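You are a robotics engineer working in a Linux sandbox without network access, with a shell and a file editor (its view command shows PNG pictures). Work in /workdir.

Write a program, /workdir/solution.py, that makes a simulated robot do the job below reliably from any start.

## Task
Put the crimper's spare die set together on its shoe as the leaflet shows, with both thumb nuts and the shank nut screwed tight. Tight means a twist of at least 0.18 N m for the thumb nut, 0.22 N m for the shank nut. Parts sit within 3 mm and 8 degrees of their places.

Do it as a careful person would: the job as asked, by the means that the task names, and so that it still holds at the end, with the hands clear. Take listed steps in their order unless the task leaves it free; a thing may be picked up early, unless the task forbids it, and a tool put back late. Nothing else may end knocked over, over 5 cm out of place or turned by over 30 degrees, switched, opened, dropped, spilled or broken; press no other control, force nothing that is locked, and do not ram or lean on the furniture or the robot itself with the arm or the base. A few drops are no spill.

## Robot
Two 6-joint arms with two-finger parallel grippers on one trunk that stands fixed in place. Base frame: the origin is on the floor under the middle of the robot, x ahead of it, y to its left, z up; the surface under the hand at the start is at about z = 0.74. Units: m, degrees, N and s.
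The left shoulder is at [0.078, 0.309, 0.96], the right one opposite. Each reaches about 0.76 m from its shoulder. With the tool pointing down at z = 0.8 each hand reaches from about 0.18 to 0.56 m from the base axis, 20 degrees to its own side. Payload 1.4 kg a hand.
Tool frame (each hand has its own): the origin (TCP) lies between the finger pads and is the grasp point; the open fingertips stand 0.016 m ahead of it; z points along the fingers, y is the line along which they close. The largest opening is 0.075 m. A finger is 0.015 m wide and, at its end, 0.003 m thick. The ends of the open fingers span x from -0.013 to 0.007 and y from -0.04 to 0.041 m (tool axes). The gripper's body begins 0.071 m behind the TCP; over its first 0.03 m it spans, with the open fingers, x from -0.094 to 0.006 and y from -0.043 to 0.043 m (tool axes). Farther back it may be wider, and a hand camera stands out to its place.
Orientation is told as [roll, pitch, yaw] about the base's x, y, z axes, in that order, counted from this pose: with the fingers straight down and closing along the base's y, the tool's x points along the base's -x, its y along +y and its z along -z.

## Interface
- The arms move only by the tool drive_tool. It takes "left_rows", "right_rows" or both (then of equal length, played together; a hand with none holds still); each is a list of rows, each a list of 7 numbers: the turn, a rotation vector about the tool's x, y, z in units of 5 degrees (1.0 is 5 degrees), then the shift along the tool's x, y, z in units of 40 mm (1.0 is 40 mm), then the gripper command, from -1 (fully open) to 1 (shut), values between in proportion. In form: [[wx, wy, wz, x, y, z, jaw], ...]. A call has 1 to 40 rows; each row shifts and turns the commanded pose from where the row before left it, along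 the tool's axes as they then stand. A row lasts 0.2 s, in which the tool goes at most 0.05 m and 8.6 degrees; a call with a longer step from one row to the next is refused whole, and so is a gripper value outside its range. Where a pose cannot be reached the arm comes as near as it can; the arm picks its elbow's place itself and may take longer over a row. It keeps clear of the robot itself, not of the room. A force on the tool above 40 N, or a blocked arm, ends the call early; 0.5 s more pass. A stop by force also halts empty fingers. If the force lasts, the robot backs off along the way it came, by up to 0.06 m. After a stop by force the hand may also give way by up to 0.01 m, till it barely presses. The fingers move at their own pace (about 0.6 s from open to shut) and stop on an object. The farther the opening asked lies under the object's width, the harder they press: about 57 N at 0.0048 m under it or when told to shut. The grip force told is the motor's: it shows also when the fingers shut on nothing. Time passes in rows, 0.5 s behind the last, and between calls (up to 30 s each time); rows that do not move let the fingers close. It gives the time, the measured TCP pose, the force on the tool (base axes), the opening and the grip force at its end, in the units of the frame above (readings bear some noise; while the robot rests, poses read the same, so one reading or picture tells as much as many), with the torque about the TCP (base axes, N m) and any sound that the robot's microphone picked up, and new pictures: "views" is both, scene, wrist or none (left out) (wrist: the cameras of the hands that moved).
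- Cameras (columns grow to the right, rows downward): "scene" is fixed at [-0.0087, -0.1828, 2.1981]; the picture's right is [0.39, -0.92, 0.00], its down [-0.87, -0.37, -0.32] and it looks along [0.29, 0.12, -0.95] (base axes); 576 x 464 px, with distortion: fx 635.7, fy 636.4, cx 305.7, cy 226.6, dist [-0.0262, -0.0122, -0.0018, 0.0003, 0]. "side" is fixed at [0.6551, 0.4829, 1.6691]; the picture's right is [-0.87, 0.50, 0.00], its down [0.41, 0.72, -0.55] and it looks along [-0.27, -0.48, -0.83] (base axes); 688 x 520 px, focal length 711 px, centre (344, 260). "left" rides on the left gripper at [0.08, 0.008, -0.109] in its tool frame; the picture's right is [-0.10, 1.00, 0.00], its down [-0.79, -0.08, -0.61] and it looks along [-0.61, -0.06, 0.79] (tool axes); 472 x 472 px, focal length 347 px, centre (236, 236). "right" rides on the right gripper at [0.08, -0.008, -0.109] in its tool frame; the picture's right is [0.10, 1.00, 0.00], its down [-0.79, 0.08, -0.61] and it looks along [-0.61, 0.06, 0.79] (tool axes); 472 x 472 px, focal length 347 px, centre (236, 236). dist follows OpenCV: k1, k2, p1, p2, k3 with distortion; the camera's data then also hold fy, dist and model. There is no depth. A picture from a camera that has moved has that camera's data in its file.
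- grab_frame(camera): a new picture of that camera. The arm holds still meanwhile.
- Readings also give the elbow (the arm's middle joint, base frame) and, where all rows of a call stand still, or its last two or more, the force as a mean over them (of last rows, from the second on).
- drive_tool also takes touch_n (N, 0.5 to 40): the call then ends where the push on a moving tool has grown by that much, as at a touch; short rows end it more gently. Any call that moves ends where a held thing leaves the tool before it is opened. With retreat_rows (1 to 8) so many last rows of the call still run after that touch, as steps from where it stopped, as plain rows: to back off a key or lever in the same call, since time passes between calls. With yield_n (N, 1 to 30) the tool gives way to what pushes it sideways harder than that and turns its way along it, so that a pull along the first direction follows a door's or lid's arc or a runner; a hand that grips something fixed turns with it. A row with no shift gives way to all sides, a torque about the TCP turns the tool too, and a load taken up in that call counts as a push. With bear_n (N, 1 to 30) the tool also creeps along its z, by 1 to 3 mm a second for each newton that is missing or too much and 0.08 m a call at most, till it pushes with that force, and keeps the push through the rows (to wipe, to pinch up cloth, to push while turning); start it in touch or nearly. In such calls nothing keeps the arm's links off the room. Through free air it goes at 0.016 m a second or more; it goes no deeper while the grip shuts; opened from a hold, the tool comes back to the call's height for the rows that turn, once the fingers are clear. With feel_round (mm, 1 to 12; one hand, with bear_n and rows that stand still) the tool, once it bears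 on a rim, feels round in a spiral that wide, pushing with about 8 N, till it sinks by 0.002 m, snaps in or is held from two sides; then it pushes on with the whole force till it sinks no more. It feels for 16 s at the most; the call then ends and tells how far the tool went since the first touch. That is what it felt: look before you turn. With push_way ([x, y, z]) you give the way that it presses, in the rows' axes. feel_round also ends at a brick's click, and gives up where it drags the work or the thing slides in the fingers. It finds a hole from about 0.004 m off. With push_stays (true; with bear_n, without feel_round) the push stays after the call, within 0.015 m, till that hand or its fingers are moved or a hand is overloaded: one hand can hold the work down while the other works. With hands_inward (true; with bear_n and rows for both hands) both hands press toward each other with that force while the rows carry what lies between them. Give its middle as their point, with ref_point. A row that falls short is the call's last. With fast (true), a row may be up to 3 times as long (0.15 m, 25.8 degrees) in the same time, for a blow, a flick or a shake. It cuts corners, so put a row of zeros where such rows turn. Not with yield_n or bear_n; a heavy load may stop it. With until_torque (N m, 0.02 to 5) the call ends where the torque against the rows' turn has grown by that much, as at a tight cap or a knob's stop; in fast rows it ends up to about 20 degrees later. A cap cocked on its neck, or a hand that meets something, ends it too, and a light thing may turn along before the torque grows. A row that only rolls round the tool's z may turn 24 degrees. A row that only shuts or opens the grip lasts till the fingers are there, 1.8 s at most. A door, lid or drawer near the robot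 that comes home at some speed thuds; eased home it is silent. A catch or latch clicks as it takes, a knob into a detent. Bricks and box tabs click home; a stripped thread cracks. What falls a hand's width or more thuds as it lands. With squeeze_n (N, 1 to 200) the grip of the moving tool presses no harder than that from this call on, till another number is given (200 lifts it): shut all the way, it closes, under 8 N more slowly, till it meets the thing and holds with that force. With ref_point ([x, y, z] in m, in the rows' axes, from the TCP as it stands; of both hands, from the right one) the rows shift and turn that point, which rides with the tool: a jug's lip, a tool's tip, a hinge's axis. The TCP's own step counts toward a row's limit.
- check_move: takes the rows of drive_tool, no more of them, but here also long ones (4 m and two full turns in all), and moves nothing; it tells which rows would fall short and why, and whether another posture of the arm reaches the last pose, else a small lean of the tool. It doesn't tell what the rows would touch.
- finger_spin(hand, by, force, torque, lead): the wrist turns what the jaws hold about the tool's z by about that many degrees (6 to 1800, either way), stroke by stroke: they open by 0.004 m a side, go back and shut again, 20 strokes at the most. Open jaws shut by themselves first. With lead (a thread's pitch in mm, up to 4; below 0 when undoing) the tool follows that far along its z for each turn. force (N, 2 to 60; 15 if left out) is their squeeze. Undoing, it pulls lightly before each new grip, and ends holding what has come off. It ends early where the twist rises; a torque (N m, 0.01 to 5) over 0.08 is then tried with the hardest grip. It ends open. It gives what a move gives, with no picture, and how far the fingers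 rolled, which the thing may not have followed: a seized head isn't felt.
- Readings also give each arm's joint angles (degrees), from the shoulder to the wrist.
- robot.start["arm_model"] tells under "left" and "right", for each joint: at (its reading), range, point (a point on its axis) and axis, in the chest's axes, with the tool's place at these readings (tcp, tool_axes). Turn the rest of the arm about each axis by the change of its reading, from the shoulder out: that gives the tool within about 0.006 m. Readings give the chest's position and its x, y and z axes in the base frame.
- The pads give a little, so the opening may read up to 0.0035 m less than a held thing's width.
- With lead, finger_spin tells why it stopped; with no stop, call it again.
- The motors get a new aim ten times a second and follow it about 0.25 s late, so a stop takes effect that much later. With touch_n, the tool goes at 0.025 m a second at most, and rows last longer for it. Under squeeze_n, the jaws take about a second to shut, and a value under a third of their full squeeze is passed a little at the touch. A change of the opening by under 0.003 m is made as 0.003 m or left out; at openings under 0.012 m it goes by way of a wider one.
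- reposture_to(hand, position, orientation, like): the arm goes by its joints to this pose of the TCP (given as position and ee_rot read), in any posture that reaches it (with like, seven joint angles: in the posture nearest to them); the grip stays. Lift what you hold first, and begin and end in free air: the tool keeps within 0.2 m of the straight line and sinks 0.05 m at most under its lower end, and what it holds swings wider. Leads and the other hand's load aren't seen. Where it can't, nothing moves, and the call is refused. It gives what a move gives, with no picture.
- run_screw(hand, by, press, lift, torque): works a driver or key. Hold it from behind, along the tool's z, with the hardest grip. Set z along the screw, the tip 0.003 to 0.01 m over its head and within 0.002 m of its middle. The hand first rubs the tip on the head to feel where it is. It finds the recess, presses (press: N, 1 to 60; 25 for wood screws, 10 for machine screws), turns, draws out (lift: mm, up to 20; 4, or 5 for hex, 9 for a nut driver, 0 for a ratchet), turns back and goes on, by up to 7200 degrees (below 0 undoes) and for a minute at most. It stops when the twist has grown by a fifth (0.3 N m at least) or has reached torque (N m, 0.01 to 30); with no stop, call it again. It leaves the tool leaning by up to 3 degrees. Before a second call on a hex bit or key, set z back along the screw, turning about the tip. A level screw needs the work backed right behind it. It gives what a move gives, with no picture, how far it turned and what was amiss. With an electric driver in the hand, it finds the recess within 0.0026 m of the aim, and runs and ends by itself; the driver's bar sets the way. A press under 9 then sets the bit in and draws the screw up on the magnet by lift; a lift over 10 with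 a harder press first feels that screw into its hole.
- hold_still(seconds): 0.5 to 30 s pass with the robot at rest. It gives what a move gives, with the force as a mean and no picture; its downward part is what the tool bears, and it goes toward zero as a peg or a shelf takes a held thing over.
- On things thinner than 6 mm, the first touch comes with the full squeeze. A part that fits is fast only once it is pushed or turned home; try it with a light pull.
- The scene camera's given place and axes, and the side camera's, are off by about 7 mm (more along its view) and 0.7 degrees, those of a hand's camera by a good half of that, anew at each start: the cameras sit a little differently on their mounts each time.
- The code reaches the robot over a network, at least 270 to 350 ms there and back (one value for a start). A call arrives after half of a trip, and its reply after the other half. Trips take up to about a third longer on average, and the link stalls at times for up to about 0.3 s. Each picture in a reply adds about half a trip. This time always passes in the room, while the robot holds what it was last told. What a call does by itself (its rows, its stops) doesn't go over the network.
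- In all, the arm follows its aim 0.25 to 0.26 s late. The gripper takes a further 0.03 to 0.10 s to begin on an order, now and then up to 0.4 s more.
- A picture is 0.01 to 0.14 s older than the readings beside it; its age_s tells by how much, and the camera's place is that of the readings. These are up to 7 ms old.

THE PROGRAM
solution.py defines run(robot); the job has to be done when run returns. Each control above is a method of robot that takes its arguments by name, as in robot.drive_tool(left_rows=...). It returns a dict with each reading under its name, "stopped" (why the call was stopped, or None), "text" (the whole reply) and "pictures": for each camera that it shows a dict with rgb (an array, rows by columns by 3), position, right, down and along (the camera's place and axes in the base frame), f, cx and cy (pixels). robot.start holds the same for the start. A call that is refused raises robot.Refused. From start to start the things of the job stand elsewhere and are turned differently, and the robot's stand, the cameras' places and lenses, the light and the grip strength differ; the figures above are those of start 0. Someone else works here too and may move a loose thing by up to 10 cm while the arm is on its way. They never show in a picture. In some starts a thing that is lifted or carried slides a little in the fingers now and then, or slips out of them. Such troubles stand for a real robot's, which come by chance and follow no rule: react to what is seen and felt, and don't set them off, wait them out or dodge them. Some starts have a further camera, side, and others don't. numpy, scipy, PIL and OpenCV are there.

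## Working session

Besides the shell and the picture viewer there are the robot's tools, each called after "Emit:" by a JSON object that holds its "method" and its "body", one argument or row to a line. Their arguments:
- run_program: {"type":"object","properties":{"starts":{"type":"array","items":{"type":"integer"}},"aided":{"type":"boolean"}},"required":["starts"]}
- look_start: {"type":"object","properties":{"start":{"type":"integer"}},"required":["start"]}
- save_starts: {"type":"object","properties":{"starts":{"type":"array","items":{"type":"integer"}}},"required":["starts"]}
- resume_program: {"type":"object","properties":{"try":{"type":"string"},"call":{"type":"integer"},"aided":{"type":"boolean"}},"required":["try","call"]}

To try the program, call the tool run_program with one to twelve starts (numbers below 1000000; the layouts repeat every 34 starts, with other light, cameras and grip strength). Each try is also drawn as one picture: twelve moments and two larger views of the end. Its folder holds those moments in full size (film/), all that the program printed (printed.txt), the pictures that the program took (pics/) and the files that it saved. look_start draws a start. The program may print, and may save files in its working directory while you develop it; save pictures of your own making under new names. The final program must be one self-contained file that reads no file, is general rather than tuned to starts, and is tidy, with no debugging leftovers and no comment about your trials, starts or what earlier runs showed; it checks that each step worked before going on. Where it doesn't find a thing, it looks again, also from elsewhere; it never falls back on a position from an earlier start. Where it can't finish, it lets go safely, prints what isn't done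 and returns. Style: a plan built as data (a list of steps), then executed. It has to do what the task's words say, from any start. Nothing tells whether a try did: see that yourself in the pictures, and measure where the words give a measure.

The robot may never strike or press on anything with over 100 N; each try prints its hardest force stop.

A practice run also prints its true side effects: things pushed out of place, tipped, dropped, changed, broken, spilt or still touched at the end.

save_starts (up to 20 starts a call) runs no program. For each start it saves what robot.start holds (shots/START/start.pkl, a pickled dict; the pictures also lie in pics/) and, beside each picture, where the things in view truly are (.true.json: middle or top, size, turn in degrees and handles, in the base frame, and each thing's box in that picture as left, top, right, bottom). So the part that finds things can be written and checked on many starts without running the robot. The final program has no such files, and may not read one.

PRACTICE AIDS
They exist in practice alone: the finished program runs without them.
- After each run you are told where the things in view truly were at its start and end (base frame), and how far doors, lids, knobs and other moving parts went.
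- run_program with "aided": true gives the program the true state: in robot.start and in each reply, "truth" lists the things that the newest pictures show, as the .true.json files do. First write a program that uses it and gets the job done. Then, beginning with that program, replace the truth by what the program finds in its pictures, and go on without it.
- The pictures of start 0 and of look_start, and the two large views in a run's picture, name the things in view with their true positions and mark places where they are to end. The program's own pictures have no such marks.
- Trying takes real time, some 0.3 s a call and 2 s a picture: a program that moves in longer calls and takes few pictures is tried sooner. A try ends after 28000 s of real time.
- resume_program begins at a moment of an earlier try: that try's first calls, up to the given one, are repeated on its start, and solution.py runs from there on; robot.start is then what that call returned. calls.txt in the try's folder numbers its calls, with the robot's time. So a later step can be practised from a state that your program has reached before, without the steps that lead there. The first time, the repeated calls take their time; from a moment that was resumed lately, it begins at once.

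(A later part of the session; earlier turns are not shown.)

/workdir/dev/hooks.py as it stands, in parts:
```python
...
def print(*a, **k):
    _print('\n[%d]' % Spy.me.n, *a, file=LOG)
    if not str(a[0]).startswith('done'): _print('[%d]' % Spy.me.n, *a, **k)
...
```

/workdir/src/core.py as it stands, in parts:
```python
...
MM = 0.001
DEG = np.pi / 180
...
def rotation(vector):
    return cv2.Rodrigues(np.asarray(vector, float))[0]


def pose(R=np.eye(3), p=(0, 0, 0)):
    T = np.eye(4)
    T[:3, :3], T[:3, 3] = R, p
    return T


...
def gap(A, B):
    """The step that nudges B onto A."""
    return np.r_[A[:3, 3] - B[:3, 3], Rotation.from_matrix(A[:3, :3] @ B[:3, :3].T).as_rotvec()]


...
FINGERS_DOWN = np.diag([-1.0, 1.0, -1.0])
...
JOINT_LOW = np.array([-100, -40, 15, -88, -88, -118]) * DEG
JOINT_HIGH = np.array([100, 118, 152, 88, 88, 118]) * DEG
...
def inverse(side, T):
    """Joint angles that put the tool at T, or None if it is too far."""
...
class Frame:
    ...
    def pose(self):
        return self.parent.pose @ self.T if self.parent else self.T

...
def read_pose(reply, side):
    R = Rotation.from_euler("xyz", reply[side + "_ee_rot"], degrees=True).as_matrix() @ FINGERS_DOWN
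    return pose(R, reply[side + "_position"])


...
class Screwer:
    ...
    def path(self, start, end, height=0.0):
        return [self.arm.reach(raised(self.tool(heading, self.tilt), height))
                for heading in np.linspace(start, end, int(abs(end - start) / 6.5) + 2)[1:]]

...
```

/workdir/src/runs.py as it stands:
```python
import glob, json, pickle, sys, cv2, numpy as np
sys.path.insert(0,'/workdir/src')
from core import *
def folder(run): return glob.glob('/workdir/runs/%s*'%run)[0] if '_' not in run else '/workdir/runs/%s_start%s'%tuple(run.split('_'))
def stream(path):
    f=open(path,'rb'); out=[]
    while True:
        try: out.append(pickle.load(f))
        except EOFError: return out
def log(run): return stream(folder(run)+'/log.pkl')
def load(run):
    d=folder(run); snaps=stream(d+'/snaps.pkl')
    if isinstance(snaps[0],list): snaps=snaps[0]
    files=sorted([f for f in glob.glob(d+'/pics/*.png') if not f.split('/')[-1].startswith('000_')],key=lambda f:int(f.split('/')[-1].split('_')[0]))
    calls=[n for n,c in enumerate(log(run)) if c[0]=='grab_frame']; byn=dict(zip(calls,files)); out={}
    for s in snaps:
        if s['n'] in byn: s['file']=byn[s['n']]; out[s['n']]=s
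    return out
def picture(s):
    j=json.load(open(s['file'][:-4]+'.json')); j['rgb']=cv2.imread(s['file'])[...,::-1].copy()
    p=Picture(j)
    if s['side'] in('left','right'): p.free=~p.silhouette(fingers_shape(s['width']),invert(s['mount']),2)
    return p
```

```bash
cd /workdir && cat > tmp/c1.py <<'E'
import sys; sys.path.insert(0,'/workdir/src')
from runs import *
np.set_printoptions(linewidth=200,suppress=True,precision=2)
L=log(sys.argv[1]); side=sys.argv[2]; a,b=int(sys.argv[3]),int(sys.argv[4])
C=read_pose(L[0][2],side)
for n,(name,kw,r) in enumerate(L):
    if name=='reposture_to' and kw['hand']==side:
        C=pose(Rotation.from_euler('xyz',kw['orientation'],degrees=True).as_matrix()@FINGERS_DOWN,kw['position']); print(n,'reposture')
    if name=='drive_tool' and side+'_rows' in kw:
        rows=np.array(kw[side+'_rows']); lim=99
        for row in rows:
            C=C@pose(rotation(row[:3]*5*DEG),row[3:6]*0.04)
            q=inverse(side,C)
            if q is not None: lim=min(lim,np.minimum(q-JOINT_LOW,JOINT_HIGH-q).min()/DEG)
        R=read_pose(r,side)
        if r['stopped'] or any('out of reach' in k for k in r): C=R; print(n,'reset',r['stopped']); continue
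        if a<=n<=b:
            q=inverse(side,C); qr=inverse(side,R)
            print(n,len(rows),'cmd-read mm',gap(C,R)[:3]/MM,'deg',(q-qr)/DEG,'q',np.round(qr/DEG),'lim %.1f'%lim, 'w %.1f'%(r[side+'_width']/MM))
E
python tmp/c1.py 020_29 left 0 215
```

```text
1 reposture
2 13 cmd-read mm [0.64 0.54 4.78] deg [ 0.04 -0.28 -0.87  0.62 -0.33  0.3 ] q [ 80.  -0. 101.  76.  -0.   0.] lim 11.6 w 75.1
6 23 cmd-read mm [ 0.8  -2.27 -2.92] deg [-0.18  1.15 -1.3   0.52  0.14 -0.41] q [-39.  45.  50.  80.   0.  -1.] lim 7.2 w 75.1
8 10 cmd-read mm [-1.35 -1.67 -7.18] deg [-0.15  0.88  0.09 -0.27 -0.4   0.51] q [-39.  49.  56.  75.  -4.  57.] lim 8.6 w 75.1
10 28 cmd-read mm [-1.87 -3.35  0.62] deg [ 0.26 -0.45  0.35  0.46  0.22 -0.53] q [ 80.  -1. 101.  78.   0.  -0.] lim 9.7 w 75.1
26 15 cmd-read mm [ 0.37  0.4  -3.89] deg [-0.05  0.48  0.31 -0.64  0.44 -0.69] q [-18.  19. 106.  54.   0.  -3.] lim 12.2 w 75.1
28 6 cmd-read mm [ 0.56  2.65 -2.41] deg [ 0.23  0.32  0.03 -0.16  0.3   0.19] q [-10.  43.  67.  67.   1.  -3.] lim 21.3 w 75.1
30 6 cmd-read mm [ -2.8    2.9  -10.56] deg [ 0.2   0.68  1.12 -0.21  0.32  0.24] q [-2. 58. 29. 80.  1. -3.] lim 8.5 w 75.1
32 9 cmd-read mm [0.8  1.09 3.86] deg [ 0.37 -0.98  0.34 -0.3  -0.29 -0.25] q [-0. 32. 88. 67. -0. -3.] lim 10.7 w 75.1
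34 5 cmd-read mm [ 2.88  2.45 -3.28] deg [ 0.09  0.62 -0.34 -0.62  0.3   0.19] q [14. 41. 71. 66.  1. -3.] lim 21.4 w 75.1
36 13 cmd-read mm [-0.42  1.96 -4.41] deg [-0.    0.21  0.68 -0.48  0.37 -0.23] q [-51.  55.  58.  64.   1.  -2.] lim 23.1 w 75.1
38 4 cmd-read mm [1.92 1.2  5.6 ] deg [ 0.4  -1.39  1.11 -0.71 -0.45  0.65] q [-50.  48.  75.  50.  -2.  13.] lim 29.2 w 75.1
40 3 cmd-read mm [ -1.37   4.26 -10.46] deg [ 0.08  0.92  0.9  -0.88  0.22  0.48] q [-51.  48.  77.  47.  -3.  13.] lim 40.4 w 42.2
42 2 cmd-read mm [ 0.15  3.6  -7.29] deg [ 0.15  0.74  0.46 -0.54  0.3   0.49] q [-51.  49.  78.  45.  -3.  13.] lim 43.1 w 42.2
43 2 cmd-read mm [ 0.59  4.33 -7.44] deg [ 0.17  0.62  0.73 -0.78  0.51  0.56] q [-50.  50.  78.  45.  -3.  13.] lim 44.0 w 42.2
45 3 cmd-read mm [ 0.57  4.28 -7.26] deg [ 0.15  0.59  0.76 -0.86  0.58  0.5 ] q [-50.  51.  79.  43.  -3.  13.] lim 45.1 w 42.2
46 5 cmd-read mm [0.3 0.2 0.2] deg [ 0.04  0.08 -0.19  0.21  0.03 -0.06] q [-50.  51.  79.  43.  -3.  14.] lim 45.3 w 23.5
47 5 cmd-read mm [ 4.35 -4.84 15.58] deg [ 0.04 -1.89 -0.41  0.13  0.   -0.08] q [-50.  48.  76.  50.  -3.  14.] lim 38.1 w 23.5
49 13 cmd-read mm [ 1.42  1.7  -3.79] deg [ 0.23  0.45  0.05 -0.28  0.23 -0.59] q [-35.  52.  63.  58.   5. -36.] lim 26.8 w 23.5
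51 3 cmd-read mm [ 1.12 -0.2  -2.36] deg [ 0.    0.34 -0.09 -0.36  0.1   0.26] q [-35.  53.  64.  57.   5. -37.] lim 30.4 w 23.5
53 2 cmd-read mm [ 1.29  1.39 -3.14] deg [ 0.05  0.26  0.23 -0.54  0.46  0.25] q [-35.  54.  64.  56.   5. -37.] lim 32.7 w 23.5
54 2 cmd-read mm [ 1.88  1.84 -3.42] deg [ 0.14  0.29  0.23 -0.62  0.46  0.18] q [-35.  55.  65.  55.   5. -37.] lim 33.9 w 23.5
56 2 cmd-read mm [2.62 1.1  0.14] deg [ 0.11  0.08 -0.21 -0.15  0.46  0.17] q [-35.  55.  65.  54.   5. -37.] lim 33.9 w 23.5
57 2 cmd-read mm [3.3  0.66 0.3 ] deg [ 0.11  0.06 -0.23 -0.31  0.48  0.17] q [-35.  55.  65.  54.   5. -37.] lim 34.1 w 23.5
58 2 cmd-read mm [3.99 0.22 0.26] deg [ 0.11  0.06 -0.23 -0.5   0.49  0.17] q [-35.  55.  65.  54.   5. -37.] lim 34.3 w 23.5
59 2 cmd-read mm [ 3.09 -0.23  1.13] deg [ 0.07 -0.08 -0.16 -0.38  0.31  0.2 ] q [-35.  55.  65.  54.   5. -37.] lim 34.5 w 23.5
60 3 cmd-read mm [ 1.81  1.76 -5.89] deg [ 0.15  0.53  0.38 -1.02  0.36  0.27] q [-35.  56.  66.  53.   6. -37.] lim 36.1 w 23.5
61 4 cmd-read mm [ 0.4  0.5 -0.2] deg [ 0.03 -0.    0.04 -0.06  0.15 -0.07] q [-35.  56.  66.  53.   5. -37.] lim 35.1 w 33.7
62 5 cmd-read mm [ 2.92 -1.7  10.54] deg [ 0.02 -1.34 -0.01 -0.04  0.08 -0.14] q [-35.  53.  61.  60.   6. -37.] lim 27.8 w 33.7
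64 26 cmd-read mm [-0.64 -4.43 -0.51] deg [ 0.23 -0.75  0.91  0.09 -0.46  0.45] q [81.  1. 99. 79.  0. -2.] lim 9.2 w 33.7
148 29 cmd-read mm [-2.33 -4.07 -2.9 ] deg [-0.96  0.97 -0.76  0.38  0.58 -0.02] q [-44.  39.  94.  49.   0.  58.] lim 10.8 w 33.7
150 3 cmd-read mm [-1.09 -2.99 -2.45] deg [-0.6   0.65 -0.43 -0.07  0.38 -0.3 ] q [-44.  41.  95.  47.  -0.  57.] lim 39.6 w 42.5
152 2 cmd-read mm [-0.59 -4.6  -1.7 ] deg [-0.84  0.54 -0.44 -0.3   0.67 -0.33] q [-44.  42.  95.  46.  -0.  57.] lim 41.9 w 42.5
153 2 cmd-read mm [-1.67 -3.02 -1.74] deg [-0.65  0.54 -0.42  0.1   0.35 -0.17] q [-45.  43.  95.  45.   0.  58.] lim 43.0 w 42.5
155 2 cmd-read mm [-2.56 -5.51 -1.17] deg [-0.75  0.38 -0.44 -0.02 -0.24 -0.2 ] q [-45.  43.  95.  45.  -1.  58.] lim 43.0 w 42.5
156 3 cmd-read mm [-4.68 -5.54 -3.41] deg [-1.05  0.58 -0.15 -0.31 -0.07 -0.32] q [-45.  44.  95.  44.  -1.  58.] lim 43.9 w 42.5
157 2 cmd-read mm [-4.86 -5.23 -3.06] deg [-1.01  0.54 -0.16 -0.17 -0.12 -0.28] q [-45.  44.  95.  43.  -1.  58.] lim 45.0 w 42.5
158 5 cmd-read mm [-1.2 -2.3  0.4] deg [-0.34  0.13 -0.36  0.31 -0.06 -0.14] q [-45.  44.  95.  43.  -1.  58.] lim 44.8 w 24.1
159 5 cmd-read mm [ 2.75 -8.01 11.5 ] deg [-0.63 -1.11 -1.23  0.79  0.17 -0.26] q [-44.  40.  93.  50.  -1.  58.] lim 37.5 w 24.1
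161 6 cmd-read mm [ 0.39 -4.02  1.91] deg [-0.47  0.78 -1.84  0.99  0.43 -1.1 ] q [-37.  55.  59.  69.  -0.  51.] lim 17.9 w 24.1
163 3 cmd-read mm [-1.52 -4.16 -2.47] deg [-0.74  0.73 -0.69  0.17  0.55 -0.19] q [-37.  56.  59.  68.  -1.  51.] lim 19.0 w 24.1
165 2 cmd-read mm [-1.26 -4.99 -2.06] deg [-0.82  0.6  -0.59 -0.03  0.58 -0.02] q [-37.  56.  60.  66.  -1.  51.] lim 21.6 w 24.1
166 2 cmd-read mm [-1.02 -4.57 -1.98] deg [-0.86  0.69 -0.72  0.09  0.88 -0.13] q [-37.  56.  60.  65.  -1.  51.] lim 22.6 w 24.1
168 2 cmd-read mm [-2.3  -7.02 -2.11] deg [-0.79  0.63 -0.75  0.02 -0.23 -0.1 ] q [-37.  56.  60.  65.  -2.  51.] lim 22.8 w 24.1
169 2 cmd-read mm [-1.62 -5.32 -1.26] deg [-0.8   0.55 -0.69  0.14  0.4  -0.1 ] q [-37.  56.  60.  65.  -1.  51.] lim 23.0 w 24.1
170 3 cmd-read mm [-4.64 -8.39 -8.13] deg [-1.2   1.49 -0.86 -0.13  0.   -0.09] q [-37.  57.  62.  63.  -1.  51.] lim 24.7 w 24.1
171 4 cmd-read mm [-0.4 -3.6  1. ] deg [-0.4  -0.03 -0.22 -0.11  0.03 -0.1 ] q [-37.  57.  62.  64.  -1.  51.] lim 24.6 w 41.1
172 5 cmd-read mm [ 1.94 -6.27 14.27] deg [-0.47 -1.19 -1.29  0.8  -0.01 -0.2 ] q [-37.  55.  58.  70.  -1.  51.] lim 16.9 w 41.1
174 20 cmd-read mm [ 2.18 -4.59  9.07] deg [-0.51 -0.75 -0.9   0.63  0.39 -0.95] q [-27.  52.  65.  65.   0. -70.] lim 17.9 w 41.1
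175 3 cmd-read mm [-2.34 -3.03 -5.45] deg [-0.56  0.97 -0.51  0.23  0.28 -0.7 ] q [-27.  53.  67.  62.   0. -71.] lim 24.7 w 37.1
177 3 cmd-read mm [-2.72 -5.18 -3.  ] deg [-0.82  0.73 -0.66  0.27  0.2  -0.14] q [-27.  54.  67.  62.   0. -70.] lim 25.6 w 37.1
178 2 cmd-read mm [ 2.16 -7.86 11.09] deg [-0.8  -0.85 -1.19  0.63  0.13 -0.22] q [-27.  54.  67.  62.   0. -70.] lim 25.0 w 37.1
179 31 cmd-read mm [0.14 2.   1.27] deg [-0.45 -0.11  0.2   0.22  1.76  0.38] q [-38.  51.  72.  59.  -2.  79.] lim 18.0 w 23.8
180 30 cmd-read mm [ 2.92 -4.9  10.41] deg [-0.47 -1.13 -0.53  0.18  0.26 -0.52] q [-27.  53.  66.  64.   0. -71.] lim 14.5 w 36.7
181 3 cmd-read mm [-0.9  -3.08 -3.34] deg [-0.46  0.88 -0.85  0.4   0.2  -0.52] q [-27.  53.  68.  62.   0. -71.] lim 24.6 w 36.7
182 3 cmd-read mm [-1.24 -5.21 -2.  ] deg [-0.69  0.79 -1.01  0.45  0.12 -0.43] q [-27.  53.  67.  62.   0. -71.] lim 25.5 w 36.7
183 31 cmd-read mm [0.25 1.59 1.92] deg [-0.46 -0.22  0.24  0.17  1.68  0.47] q [-38.  51.  71.  59.  -2.  79.] lim 18.0 w 23.5
184 30 cmd-read mm [ 3.12 -4.3  10.81] deg [-0.35 -1.46 -0.03 -0.18  0.18 -0.71] q [-27.  53.  66.  64.   0. -70.] lim 14.5 w 36.7
185 3 cmd-read mm [-1.1  -3.18 -3.64] deg [-0.52  0.54 -0.19 -0.17  0.31 -0.78] q [-27.  53.  67.  63.   0. -70.] lim 24.6 w 36.7
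187 3 cmd-read mm [-2.64 -5.01 -3.54] deg [-0.8   0.51 -0.16 -0.14  0.27 -0.74] q [-27.  54.  67.  62.   0. -71.] lim 25.9 w 36.7
188 31 cmd-read mm [2.4  5.5  1.81] deg [-0.1  -0.06  0.07  0.43  2.24  0.5 ] q [-38.  51.  72.  59.  -3.  79.] lim 18.1 w 21.4
189 30 cmd-read mm [ 2.88 -4.29 10.57] deg [-0.38 -1.57  0.22 -0.33  0.25 -1.03] q [-27.  53.  65.  64.   0. -70.] lim 14.7 w 36.4
190 3 cmd-read mm [-0.16 -3.45 -4.98] deg [-0.49  0.57  0.05 -0.73  0.3  -0.74] q [-27.  53.  67.  63.   0. -70.] lim 24.7 w 36.0
191 3 cmd-read mm [ 0.75 -6.12 -8.61] deg [-0.75  0.76  0.46 -1.91  0.35 -0.91] q [-27.  53.  67.  63.   0. -70.] lim 26.3 w 36.0
192 2 cmd-read mm [  0.83  -6.01 -11.5 ] deg [-0.74  1.    0.7  -2.39  0.36 -0.89] q [-27.  53.  67.  63.   0. -70.] lim 27.2 w 36.0
193 2 cmd-read mm [  0.81  -6.   -14.29] deg [-0.79  1.31  0.77 -2.71  0.49 -0.85] q [-27.  53.  67.  63.   0. -70.] lim 27.7 w 36.0
194 2 cmd-read mm [  1.09  -5.69 -17.18] deg [-0.77  1.54  1.01 -3.21  0.58 -0.84] q [-27.  53.  67.  63.   0. -71.] lim 28.2 w 36.0
195 2 cmd-read mm [  0.97  -5.88 -19.87] deg [-0.88  1.81  1.11 -3.55  0.8  -0.86] q [-27.  53.  67.  63.  -0. -70.] lim 28.7 w 36.0
196 31 cmd-read mm [-8.56 -9.84 -3.95] deg [-1.12  0.37  0.    0.19 -1.5   0.29] q [-37.  51.  72.  59.   2.  79.] lim 18.1 w 0.0
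197 30 cmd-read mm [ 2.15 -5.41 11.23] deg [-0.51 -1.43 -0.15  0.09  0.16 -1.1 ] q [-27.  53.  66.  64.  -0. -70.] lim 14.7 w 37.1
198 3 cmd-read mm [-0.88 -3.58 -2.82] deg [-0.49  0.58 -0.42  0.04  0.15 -0.86] q [-27.  53.  67.  62.  -0. -70.] lim 24.7 w 37.1
200 3 cmd-read mm [-1.63 -5.5  -1.64] deg [-0.75  0.73 -0.98  0.56  0.15 -0.85] q [-27.  54.  68.  61.  -0. -71.] lim 25.9 w 37.1
201 31 cmd-read mm [1.31 2.58 3.02] deg [-0.34  0.09 -0.53  0.86  1.88  0.01] q [-38.  51.  72.  58.  -1.  79.] lim 18.2 w 23.8
202 30 cmd-read mm [ 3.18 -4.46 10.69] deg [-0.39 -1.28 -0.34  0.15  0.3  -1.14] q [-27.  53.  66.  64.   0. -70.] lim 14.8 w 36.7
203 3 cmd-read mm [ 0.93 -3.71 -5.36] deg [-0.44  0.84 -0.38 -0.56  0.27 -0.98] q [-27.  53.  67.  63.   0. -70.] lim 24.8 w 36.7
204 3 cmd-read mm [ 2.48 -7.04 -9.42] deg [-0.74  1.41 -0.54 -1.43  0.35 -1.27] q [-27.  53.  67.  63.   0. -70.] lim 26.2 w 36.7
205 2 cmd-read mm [  2.46  -7.13 -12.22] deg [-0.76  1.74 -0.5  -1.71  0.38 -1.29] q [-27.  53.  68.  63.   0. -70.] lim 27.2 w 36.7
206 2 cmd-read mm [  3.24  -5.92 -14.61] deg [-0.61  1.9  -0.25 -2.16  0.47 -1.34] q [-27.  53.  68.  63.   0. -70.] lim 27.7 w 36.4
207 2 cmd-read mm [  2.82  -6.31 -17.71] deg [-0.68  2.13  0.05 -2.69  0.48 -1.31] q [-27.  53.  67.  63.   0. -70.] lim 28.2 w 36.4
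208 2 cmd-read mm [  2.8  -6.2 -20.6] deg [-0.67  2.36  0.3  -3.18  0.48 -1.3 ] q [-27.  53.  67.  63.   0. -70.] lim 28.6 w 36.4
209 31 cmd-read mm [-8.57 -7.8  -4.54] deg [-1.05  0.8  -0.55  0.91 -1.12  0.14] q [-38.  50.  72.  58.   1.  79.] lim 18.2 w 0.7
210 30 cmd-read mm [ 3.05 -5.68 10.96] deg [-0.5  -1.12 -0.68  0.31  0.16 -0.87] q [-27.  53.  66.  64.  -0. -70.] lim 14.8 w 36.7
211 3 cmd-read mm [ 0.61 -4.14 -1.9 ] deg [-0.44  0.81 -1.08  0.38  0.1  -0.91] q [-27.  53.  68.  62.  -0. -70.] lim 24.8 w 36.7
213 3 cmd-read mm [-0.27 -6.2  -0.51] deg [-0.73  0.7  -1.23  0.55  0.12 -0.89] q [-27.  54.  68.  61.  -0. -71.] lim 25.6 w 36.7
214 2 cmd-read mm [ 4.47 -7.85 13.12] deg [-0.68 -0.77 -1.84  1.04  0.22 -0.74] q [-27.  54.  67.  62.  -0. -71.] lim 25.0 w 36.7
215 31 cmd-read mm [0.62 1.1  3.77] deg [-0.43  0.01 -0.62  1.01  1.58  0.22] q [-38.  51.  72.  58.  -1.  79.] lim 18.2 w 23.5
616 reset stopped in row 2 (left hand): the force on the tool passed its limit at 40 N (the readings are from after the stop); the commanded pose is now the measured one
619 reposture
721 reset stopped in row 16 (left hand): the held thing left the tool; the commanded pose is now the measured one
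743 reposture
807 reset stopped in row 2 (left hand): the held thing left the tool; the commanded pose is now the measured one
810 reposture
946 reset None
949 reposture
978 reset stopped in row 24 (left hand): the torque grew by the amount asked; the commanded pose is now the measured one
999 reposture
1320 reset stopped in row 19 (left hand): the held thing left the tool; the commanded pose is now the measured one
1340 reposture
```

```bash
cd /workdir && python tmp/c1.py 020_29 left 775 850 | cut -c1-170; python - <<'E'
import sys; sys.path.insert(0,'/workdir/src')
from runs import *
L=log('020_29')
print(L[76][2]['text'][:900]); print(L[76][1]); print(L[946][2]['text'][:900])
E
```

```text
1 reposture
616 reset stopped in row 2 (left hand): the force on the tool passed its limit at 40 N (the readings are from after the stop); the commanded pose is now the measured one
619 reposture
721 reset stopped in row 16 (left hand): the held thing left the tool; the commanded pose is now the measured one
743 reposture
775 3 cmd-read mm [ 0.16  4.16 -8.57] deg [ 0.22  0.75  0.53 -0.45  0.54 -0.41] q [-37.  59.  53.  67.  10. -75.] lim 20.6 w 36.4
777 3 cmd-read mm [ 0.52  4.41 -8.61] deg [ 0.24  0.9   0.26 -0.29  0.6  -0.29] q [-37.  59.  54.  66.  10. -75.] lim 22.2 w 36.4
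778 2 cmd-read mm [ 0.39  4.42 -8.37] deg [ 0.21  0.69  0.59 -0.54  0.68 -0.3 ] q [-37.  60.  54.  65.  10. -75.] lim 23.1 w 36.4
779 31 cmd-read mm [-4.44  0.03  0.49] deg [-0.29 -0.2   0.3   0.72 -0.18  0.8 ] q [-40.  59.  54.  67. -10.  81.] lim 20.4 w 24.1
780 30 cmd-read mm [3.18 2.07 6.88] deg [ 0.3  -0.91  0.12  0.18  0.36 -0.51] q [-38.  59.  51.  69.  10. -75.] lim 17.9 w 37.1
781 3 cmd-read mm [ -0.45   4.23 -10.85] deg [ 0.28  0.84  0.9  -0.83  0.26 -0.24] q [-38.  59.  53.  67.  10. -75.] lim 20.7 w 37.1
782 3 cmd-read mm [ 0.01  3.76 -8.48] deg [ 0.29  0.41  1.18 -1.11  0.17 -0.09] q [-38.  60.  54.  66.  10. -75.] lim 22.4 w 37.1
783 31 cmd-read mm [-4.16  0.16  0.34] deg [-0.2  -0.46  0.8   0.29 -0.35  0.96] q [-40.  60.  54.  67. -10.  81.] lim 20.4 w 23.8
784 30 cmd-read mm [2.98 2.68 3.37] deg [ 0.35 -1.11  1.3  -0.93  0.33 -0.35] q [-38.  59.  50.  70.  10. -75.] lim 17.9 w 36.7
785 3 cmd-read mm [ -1.05   5.44 -11.35] deg [ 0.35  0.45  1.77 -1.28  0.26 -0.37] q [-38.  60.  52.  68.  10. -75.] lim 20.7 w 36.7
787 3 cmd-read mm [ -0.38   5.13 -10.62] deg [ 0.37  0.53  1.45 -1.2   0.25 -0.29] q [-38.  60.  54.  66.  10. -75.] lim 22.8 w 36.7
788 2 cmd-read mm [ -0.83   4.86 -10.7 ] deg [ 0.32  0.5   1.53 -1.24  0.25 -0.34] q [-37.  60.  54.  66.  10. -75.] lim 23.7 w 36.7
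789 31 cmd-read mm [-3.87  0.57 -2.89] deg [-0.14 -0.45  1.53 -0.63 -0.34  0.6 ] q [-41.  60.  53.  68. -10.  81.] lim 20.5 w 24.1
790 30 cmd-read mm [2.65 2.63 2.99] deg [ 0.31 -1.54  2.19 -1.58  0.39 -0.55] q [-38.  60.  49.  70.  10. -75.] lim 17.9 w 36.0
791 3 cmd-read mm [ -1.6    5.01 -11.44] deg [ 0.27  0.25  2.16 -1.61  0.24 -0.22] q [-38.  60.  52.  68.  10. -75.] lim 20.9 w 36.0
792 3 cmd-read mm [-0.29  3.94 -9.89] deg [ 0.3   0.16  1.99 -1.82  0.14 -0.15] q [-38.  60.  54.  66.  10. -75.] lim 23.0 w 36.0
793 2 cmd-read mm [ -1.23   4.67 -11.64] deg [ 0.31  0.33  2.07 -1.78  0.12 -0.09] q [-38.  60.  54.  66.  10. -75.] lim 23.8 w 36.0
794 2 cmd-read mm [ -1.36   4.69 -11.53] deg [ 0.3   0.31  2.1  -1.78  0.12 -0.1 ] q [-38.  60.  54.  66.  10. -75.] lim 24.1 w 36.0
795 31 cmd-read mm [-4.11  0.59 -2.35] deg [-0.06 -0.88  2.2  -1.09 -0.61  0.65] q [-41.  60.  53.  69. -10.  81.] lim 20.5 w 24.1
796 30 cmd-read mm [0.45 3.34 2.48] deg [ 0.31 -1.55  2.36 -1.33  0.09 -0.12] q [-38.  60.  49.  70.  10. -76.] lim 17.9 w 36.0
797 3 cmd-read mm [ -1.3    3.71 -11.34] deg [ 0.23  0.22  2.2  -1.89  0.07 -0.11] q [-37.  60.  52.  68.  10. -76.] lim 20.9 w 36.0
799 3 cmd-read mm [ -1.87   3.5  -10.68] deg [ 0.2   0.26  1.99 -1.68 -0.02 -0.05] q [-37.  60.  54.  66.  10. -75.] lim 23.3 w 36.0
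800 2 cmd-read mm [ -2.22   4.03 -12.22] deg [ 0.25  0.35  2.19 -1.87 -0.09  0.08] q [-37.  60.  54.  66.  10. -76.] lim 24.2 w 36.0
801 2 cmd-read mm [ -1.75   3.65 -11.78] deg [ 0.26  0.41  1.98 -1.8  -0.12  0.  ] q [-38.  60.  54.  65.  10. -76.] lim 24.5 w 36.0
802 31 cmd-read mm [-3.46  1.48 -3.65] deg [-0.07 -0.76  2.29 -1.26 -0.21  0.63] q [-41.  60.  53.  69. -10.  81.] lim 20.7 w 23.8
803 30 cmd-read mm [0.77 3.53 3.12] deg [ 0.31 -1.91  2.89 -1.64  0.24 -0.68] q [-38.  60.  49.  70.  10. -75.] lim 18.1 w 36.7
804 3 cmd-read mm [ -2.3    5.62 -13.69] deg [ 0.33 -0.08  3.31 -2.48  0.12 -0.35] q [-38.  60.  51.  69.  10. -75.] lim 21.0 w 36.7
805 3 cmd-read mm [ -0.34   3.82 -10.08] deg [ 0.34 -0.13  2.58 -2.32  0.01 -0.39] q [-38.  60.  54.  66.  10. -75.] lim 23.7 w 36.7
806 31 cmd-read mm [-5.08 -1.2  -4.9 ] deg [-0.22 -0.67  2.37 -1.5  -0.8   0.69] q [-40.  60.  53.  69. -10.  81.] lim 20.7 w 23.5
807 reset stopped in row 2 (left hand): the held thing left the tool; the commanded pose is now the measured one
808 2 cmd-read mm [-0.1 -0.2  0.1] deg [-0.02  0.01 -0.05  0.03 -0.   -0.03] q [-40.  60.  50.  71.  -9.  81.] lim 16.9 w 37.1
809 5 cmd-read mm [ 1.56 -2.13 10.62] deg [-0.1  -1.06 -0.45  0.25  0.07 -0.18] q [-40.  60.  42.  80.  -9.  81.] lim 8.1 w 37.1
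810 reposture
811 25 cmd-read mm [ 0.6   4.27 -9.2 ] deg [ 0.3   1.3  -0.35  0.26  0.44 -0.46] q [-38.  58.  52.  70.  10. -75.] lim 9.2 w 37.1
812 3 cmd-read mm [ 0.9   4.12 -9.4 ] deg [ 0.29  1.21 -0.13 -0.09  0.48 -0.43] q [-38.  59.  54.  66.  10. -75.] lim 21.0 w 37.1
814 3 cmd-read mm [ 0.97  4.4  -9.29] deg [ 0.3   1.02  0.2  -0.35  0.56 -0.52] q [-38.  60.  54.  66.  10. -75.] lim 22.4 w 37.1
815 2 cmd-read mm [ 0.64  4.72 -9.8 ] deg [ 0.29  1.05  0.25 -0.35  0.58 -0.44] q [-38.  60.  54.  65.  10. -75.] lim 23.3 w 37.1
816 31 cmd-read mm [-5.36  1.25 -5.78] deg [-0.19  0.43  0.56  0.32 -0.35  0.66] q [-40.  60.  54.  67. -10.  81.] lim 20.8 w 24.1
817 30 cmd-read mm [2.1  2.6  5.33] deg [ 0.26 -1.01  0.67 -0.07  0.42 -0.68] q [-37.  59.  51.  69.  10. -75.] lim 18.3 w 37.1
818 3 cmd-read mm [ -0.3    4.6  -10.18] deg [ 0.26  0.55  1.29 -1.08  0.43 -0.32] q [-38.  60.  53.  67.  10. -75.] lim 21.2 w 37.1
819 3 cmd-read mm [-0.12  4.54 -9.71] deg [ 0.27  0.51  1.27 -1.1   0.45 -0.41] q [-37.  60.  54.  66.  10. -75.] lim 23.0 w 37.1
820 2 cmd-read mm [ 0.24  4.27 -9.86] deg [ 0.27  0.55  1.22 -1.22  0.42 -0.28] q [-37.  60.  54.  65.  10. -75.] lim 23.9 w 37.1
821 31 cmd-read mm [-4.47 -0.03  0.31] deg [-0.27 -0.51  0.91  0.17 -0.25  0.69] q [-40.  60.  54.  67. -10.  81.] lim 20.8 w 24.5
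822 30 cmd-read mm [1.39 2.5  5.13] deg [ 0.14 -1.4   1.43 -0.61  0.58 -0.58] q [-37.  60.  50.  69.  10. -75.] lim 18.3 w 36.4
823 3 cmd-read mm [ 0.2   3.7  -6.69] deg [ 0.22  0.1   1.34 -1.11  0.43 -0.21] q [-37.  60.  53.  67.  10. -75.] lim 21.2 w 36.4
825 3 cmd-read mm [-0.97  4.16 -7.39] deg [ 0.17  0.01  1.69 -1.2   0.44 -0.23] q [-37.  60.  54.  66.  10. -75.] lim 23.1 w 36.4
826 2 cmd-read mm [-0.09  3.78 -7.99] deg [ 0.21  0.23  1.41 -1.24  0.41 -0.18] q [-37.  60.  54.  65.  10. -75.] lim 24.0 w 36.4
827 31 cmd-read mm [-3.81  0.87 -3.3 ] deg [-0.18 -0.45  1.64 -0.68 -0.14  0.86] q [-40.  60.  53.  68. -10.  81.] lim 21.0 w 23.8
828 30 cmd-read mm [1.34 2.83 5.07] deg [ 0.22 -1.75  2.13 -1.12  0.43 -0.57] q [-37.  60.  50.  70.  10. -75.] lim 18.5 w 37.1
829 3 cmd-read mm [ -1.37   4.85 -11.15] deg [ 0.24 -0.17  2.89 -2.22  0.36 -0.5 ] q [-37.  60.  51.  68.  10. -75.] lim 21.3 w 37.1
830 3 cmd-read mm [ -1.35   4.72 -10.52] deg [ 0.24 -0.44  3.26 -2.59  0.33 -0.57] q [-37.  60.  53.  66.  10. -75.] lim 23.8 w 37.1
831 2 cmd-read mm [ -1.4    4.86 -11.66] deg [ 0.24 -0.24  3.16 -2.58  0.35 -0.58] q [-37.  60.  53.  66.  10. -75.] lim 24.7 w 37.1
832 31 cmd-read mm [-0.52 -1.09 -6.75] deg [-0.08 -0.43  2.33 -2.44 -0.19  0.58] q [-41.  60.  53.  69. -10.  81.] lim 21.0 w 0.0
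833 30 cmd-read mm [1.44 4.33 3.27] deg [ 0.37 -2.01  3.03 -1.76  0.43 -0.62] q [-38.  60.  49.  70.  10. -75.] lim 18.5 w 37.1
834 3 cmd-read mm [ -0.97   5.76 -11.25] deg [ 0.35 -0.25  3.07 -2.34  0.36 -0.38] q [-38.  60.  51.  68.  10. -75.] lim 21.3 w 37.1
836 3 cmd-read mm [ -0.88   5.94 -11.48] deg [ 0.33 -0.75  4.07 -3.25  0.48 -0.52] q [-38.  61.  52.  67.  10. -75.] lim 24.0 w 37.1
837 2 cmd-read mm [ -1.03   6.08 -11.97] deg [ 0.34 -0.75  4.2  -3.37  0.48 -0.52] q [-38.  61.  52.  66.  10. -75.] lim 24.9 w 37.1
838 31 cmd-read mm [-2.97 -0.44 -7.15] deg [-0.11 -0.54  2.65 -2.2  -0.46  0.64] q [-41.  60.  53.  69. -10.  81.] lim 21.1 w 1.0
839 30 cmd-read mm [1.09 3.92 0.51] deg [ 0.28 -2.28  4.16 -2.89  0.48 -0.37] q [-38.  61.  48.  71.  10. -75.] lim 18.9 w 37.1
840 3 cmd-read mm [ -0.83   4.65 -10.3 ] deg [ 0.28 -0.31  2.97 -2.36  0.31 -0.43] q [-38.  61.  51.  68.  10. -75.] lim 21.4 w 37.1
841 3 cmd-read mm [ -1.38   5.29 -12.78] deg [ 0.27 -0.66  4.19 -3.47  0.4  -0.42] q [-37.  61.  52.  67.  10. -75.] lim 24.0 w 37.1
842 2 cmd-read mm [ -2.23   5.93 -13.56] deg [ 0.28 -0.61  4.31 -3.42  0.35 -0.44] q [-37.  61.  52.  66.  10. -75.] lim 24.9 w 37.1
843 2 cmd-read mm [ -2.08   5.87 -13.45] deg [ 0.29 -0.66  4.39 -3.54  0.33 -0.41] q [-38.  61.  53.  66.  10. -75.] lim 25.4 w 37.1
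844 31 cmd-read mm [-2.19 -0.02 -7.1 ] deg [-0.04 -1.    3.5  -2.96 -0.4   0.66] q [-41.  61.  52.  70. -10.  81.] lim 21.1 w 0.0
845 30 cmd-read mm [-0.01  5.33  0.51] deg [ 0.36 -2.6   4.79 -2.9   0.44 -0.83] q [-38.  61.  47.  71.  10. -75.] lim 18.1 w 37.1
846 3 cmd-read mm [ -1.34   6.36 -12.6 ] deg [ 0.4  -0.73  4.29 -3.27  0.31 -0.4 ] q [-38.  61.  50.  69.  10. -75.] lim 21.4 w 37.1
848 3 cmd-read mm [ -1.93   5.92 -12.28] deg [ 0.32 -1.16  5.04 -3.99  0.31 -0.39] q [-37.  61.  52.  67.  10. -75.] lim 24.5 w 37.1
849 2 cmd-read mm [ -1.2    5.47 -12.06] deg [ 0.34 -0.97  4.64 -3.87  0.28 -0.35] q [-37.  61.  53.  66.  10. -75.] lim 25.5 w 37.1
850 31 cmd-read mm [-3.8  -0.05 -7.49] deg [-0.12 -1.3   4.17 -3.29 -0.52  0.49] q [-41.  61.  51.  70. -10.  82.] lim 21.1 w 0.7
946 reset None
949 reposture
978 reset stopped in row 24 (left hand): the torque grew by the amount asked; the commanded pose is now the measured one
999 reposture
1320 reset stopped in row 19 (left hand): the held thing left the tool; the commanded pose is now the measured one
1340 reposture
t: 199.5
left_position: [0.098, 0.5323, 0.9994]
left_ee_rot: [0.3, -1.3, 82.8]
left_contact_force: [-0.3, 0.1, 0.4]
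left_wrist_torque: [0.02, 0.01, -0.03]
left_width: 0.0337
left_grip_force: 0.1
left_joint angles: [-80.8, 0.4, 0.0, 99.5, 78.7, 90.4, 2.0]
left_elbow: [0.0642, 0.322, 1.224]
right_position: [0.4321, -0.2137, 0.8098]
right_ee_rot: [-1.8, -19.9, 105.5]
right_contact_force: [-0.1, 0.6, -0.9]
right_wrist_torque: [0.04, -0.01, 0.01]
right_width: 0.0
right_grip_force: 41.1
right_joint angles: [10.7, 32.2, 0.0, 102.2, 45.5, 70.0, -94.5]
right_elbow: [0.2181, -0.2701, 1.1829]
right joints allow a turn about the tool's z of: [220.0, -20.0]
chest position: [0.0002, -0.0, 0.9602]
chest axes: [[1.0, 0.0, 0.0], [0.0, 1.0, 0.0], [0.0, 0.0, 1.0]]
stopped in row 5 (right hand): the held thing left the tool; the commanded pose is now the measured one
{'right_rows': [[0.2320426165385628, 0.004058565494150231, -0.0853617254106074, -0.15581880638886844, -0.147030766409175, -0.44256998170594763, 1.0], [0.0007212064321046506, -0.00015099168025137173, 0.00032571499210936553, -0.08617804996388839, -0.0067075497011747694, -0.23710608255097182, 1.0], [0.0007968111384978922, -0.0001388440860633036, 0.00027946605537655303, -0.08621033269364167, -0.006669454059506152, -0.23713189996113124, 1.0], [0.0008709737829705839, -0.00012674141489265768, 0.00023356376046581667, -0.08624121646456613, -0.00662716250036706, -0.23715311992859012, 1.0], [0.0, 0.0, 0.0, 0.0, 0.0, 0.0, 1.0]], 'views': 'none'}
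t: 2686.5
left_position: [0.4472, -0.0099, 0.8344]
left_ee_rot: [-5.7, -8.6, -121.2]
left_contact_force: [-0.9, 1.2, 0.5]
left_wrist_torque: [-0.01, -0.01, 0.01]
left_width: 0.0
left_grip_force: 9.2
left_joint angles: [40.5, 71.6, 0.0, 24.1, 88.5, 80.7, -81.5]
left_elbow: [0.266, 0.1238, 1.0431]
left hand out of reach, approached as far as the arm can: row 1 (row 1: joint 4 at its end (1 is at the shoulder); short by 0.005 m and 0.0 degrees)
right_position: [0.1068, -0.5406, 0.9992]
right_ee_rot: [-0.7, -4.8, -76.1]
right_contact_force: [0.3, -0.1, -0.7]
right_wrist_torque: [-0.01, 0.01, 0.0]
right_width: 0.0745
right_grip_force: 0.1
right_joint angles: [-78.2, -0.6, 0.0, 100.2, 75.6, 90.5, -2.1]
right_elbow: [0.0641, -0.3168, 1.2239]
left joints allow a turn about the tool's z of: [30.0, 0.0]
chest position: [0.0002, -0.0, 0.9602]
chest axes: [[1.0, 0.0, 0.0], [0.0, 1.0, 0.0], [0.0, 0.0
```

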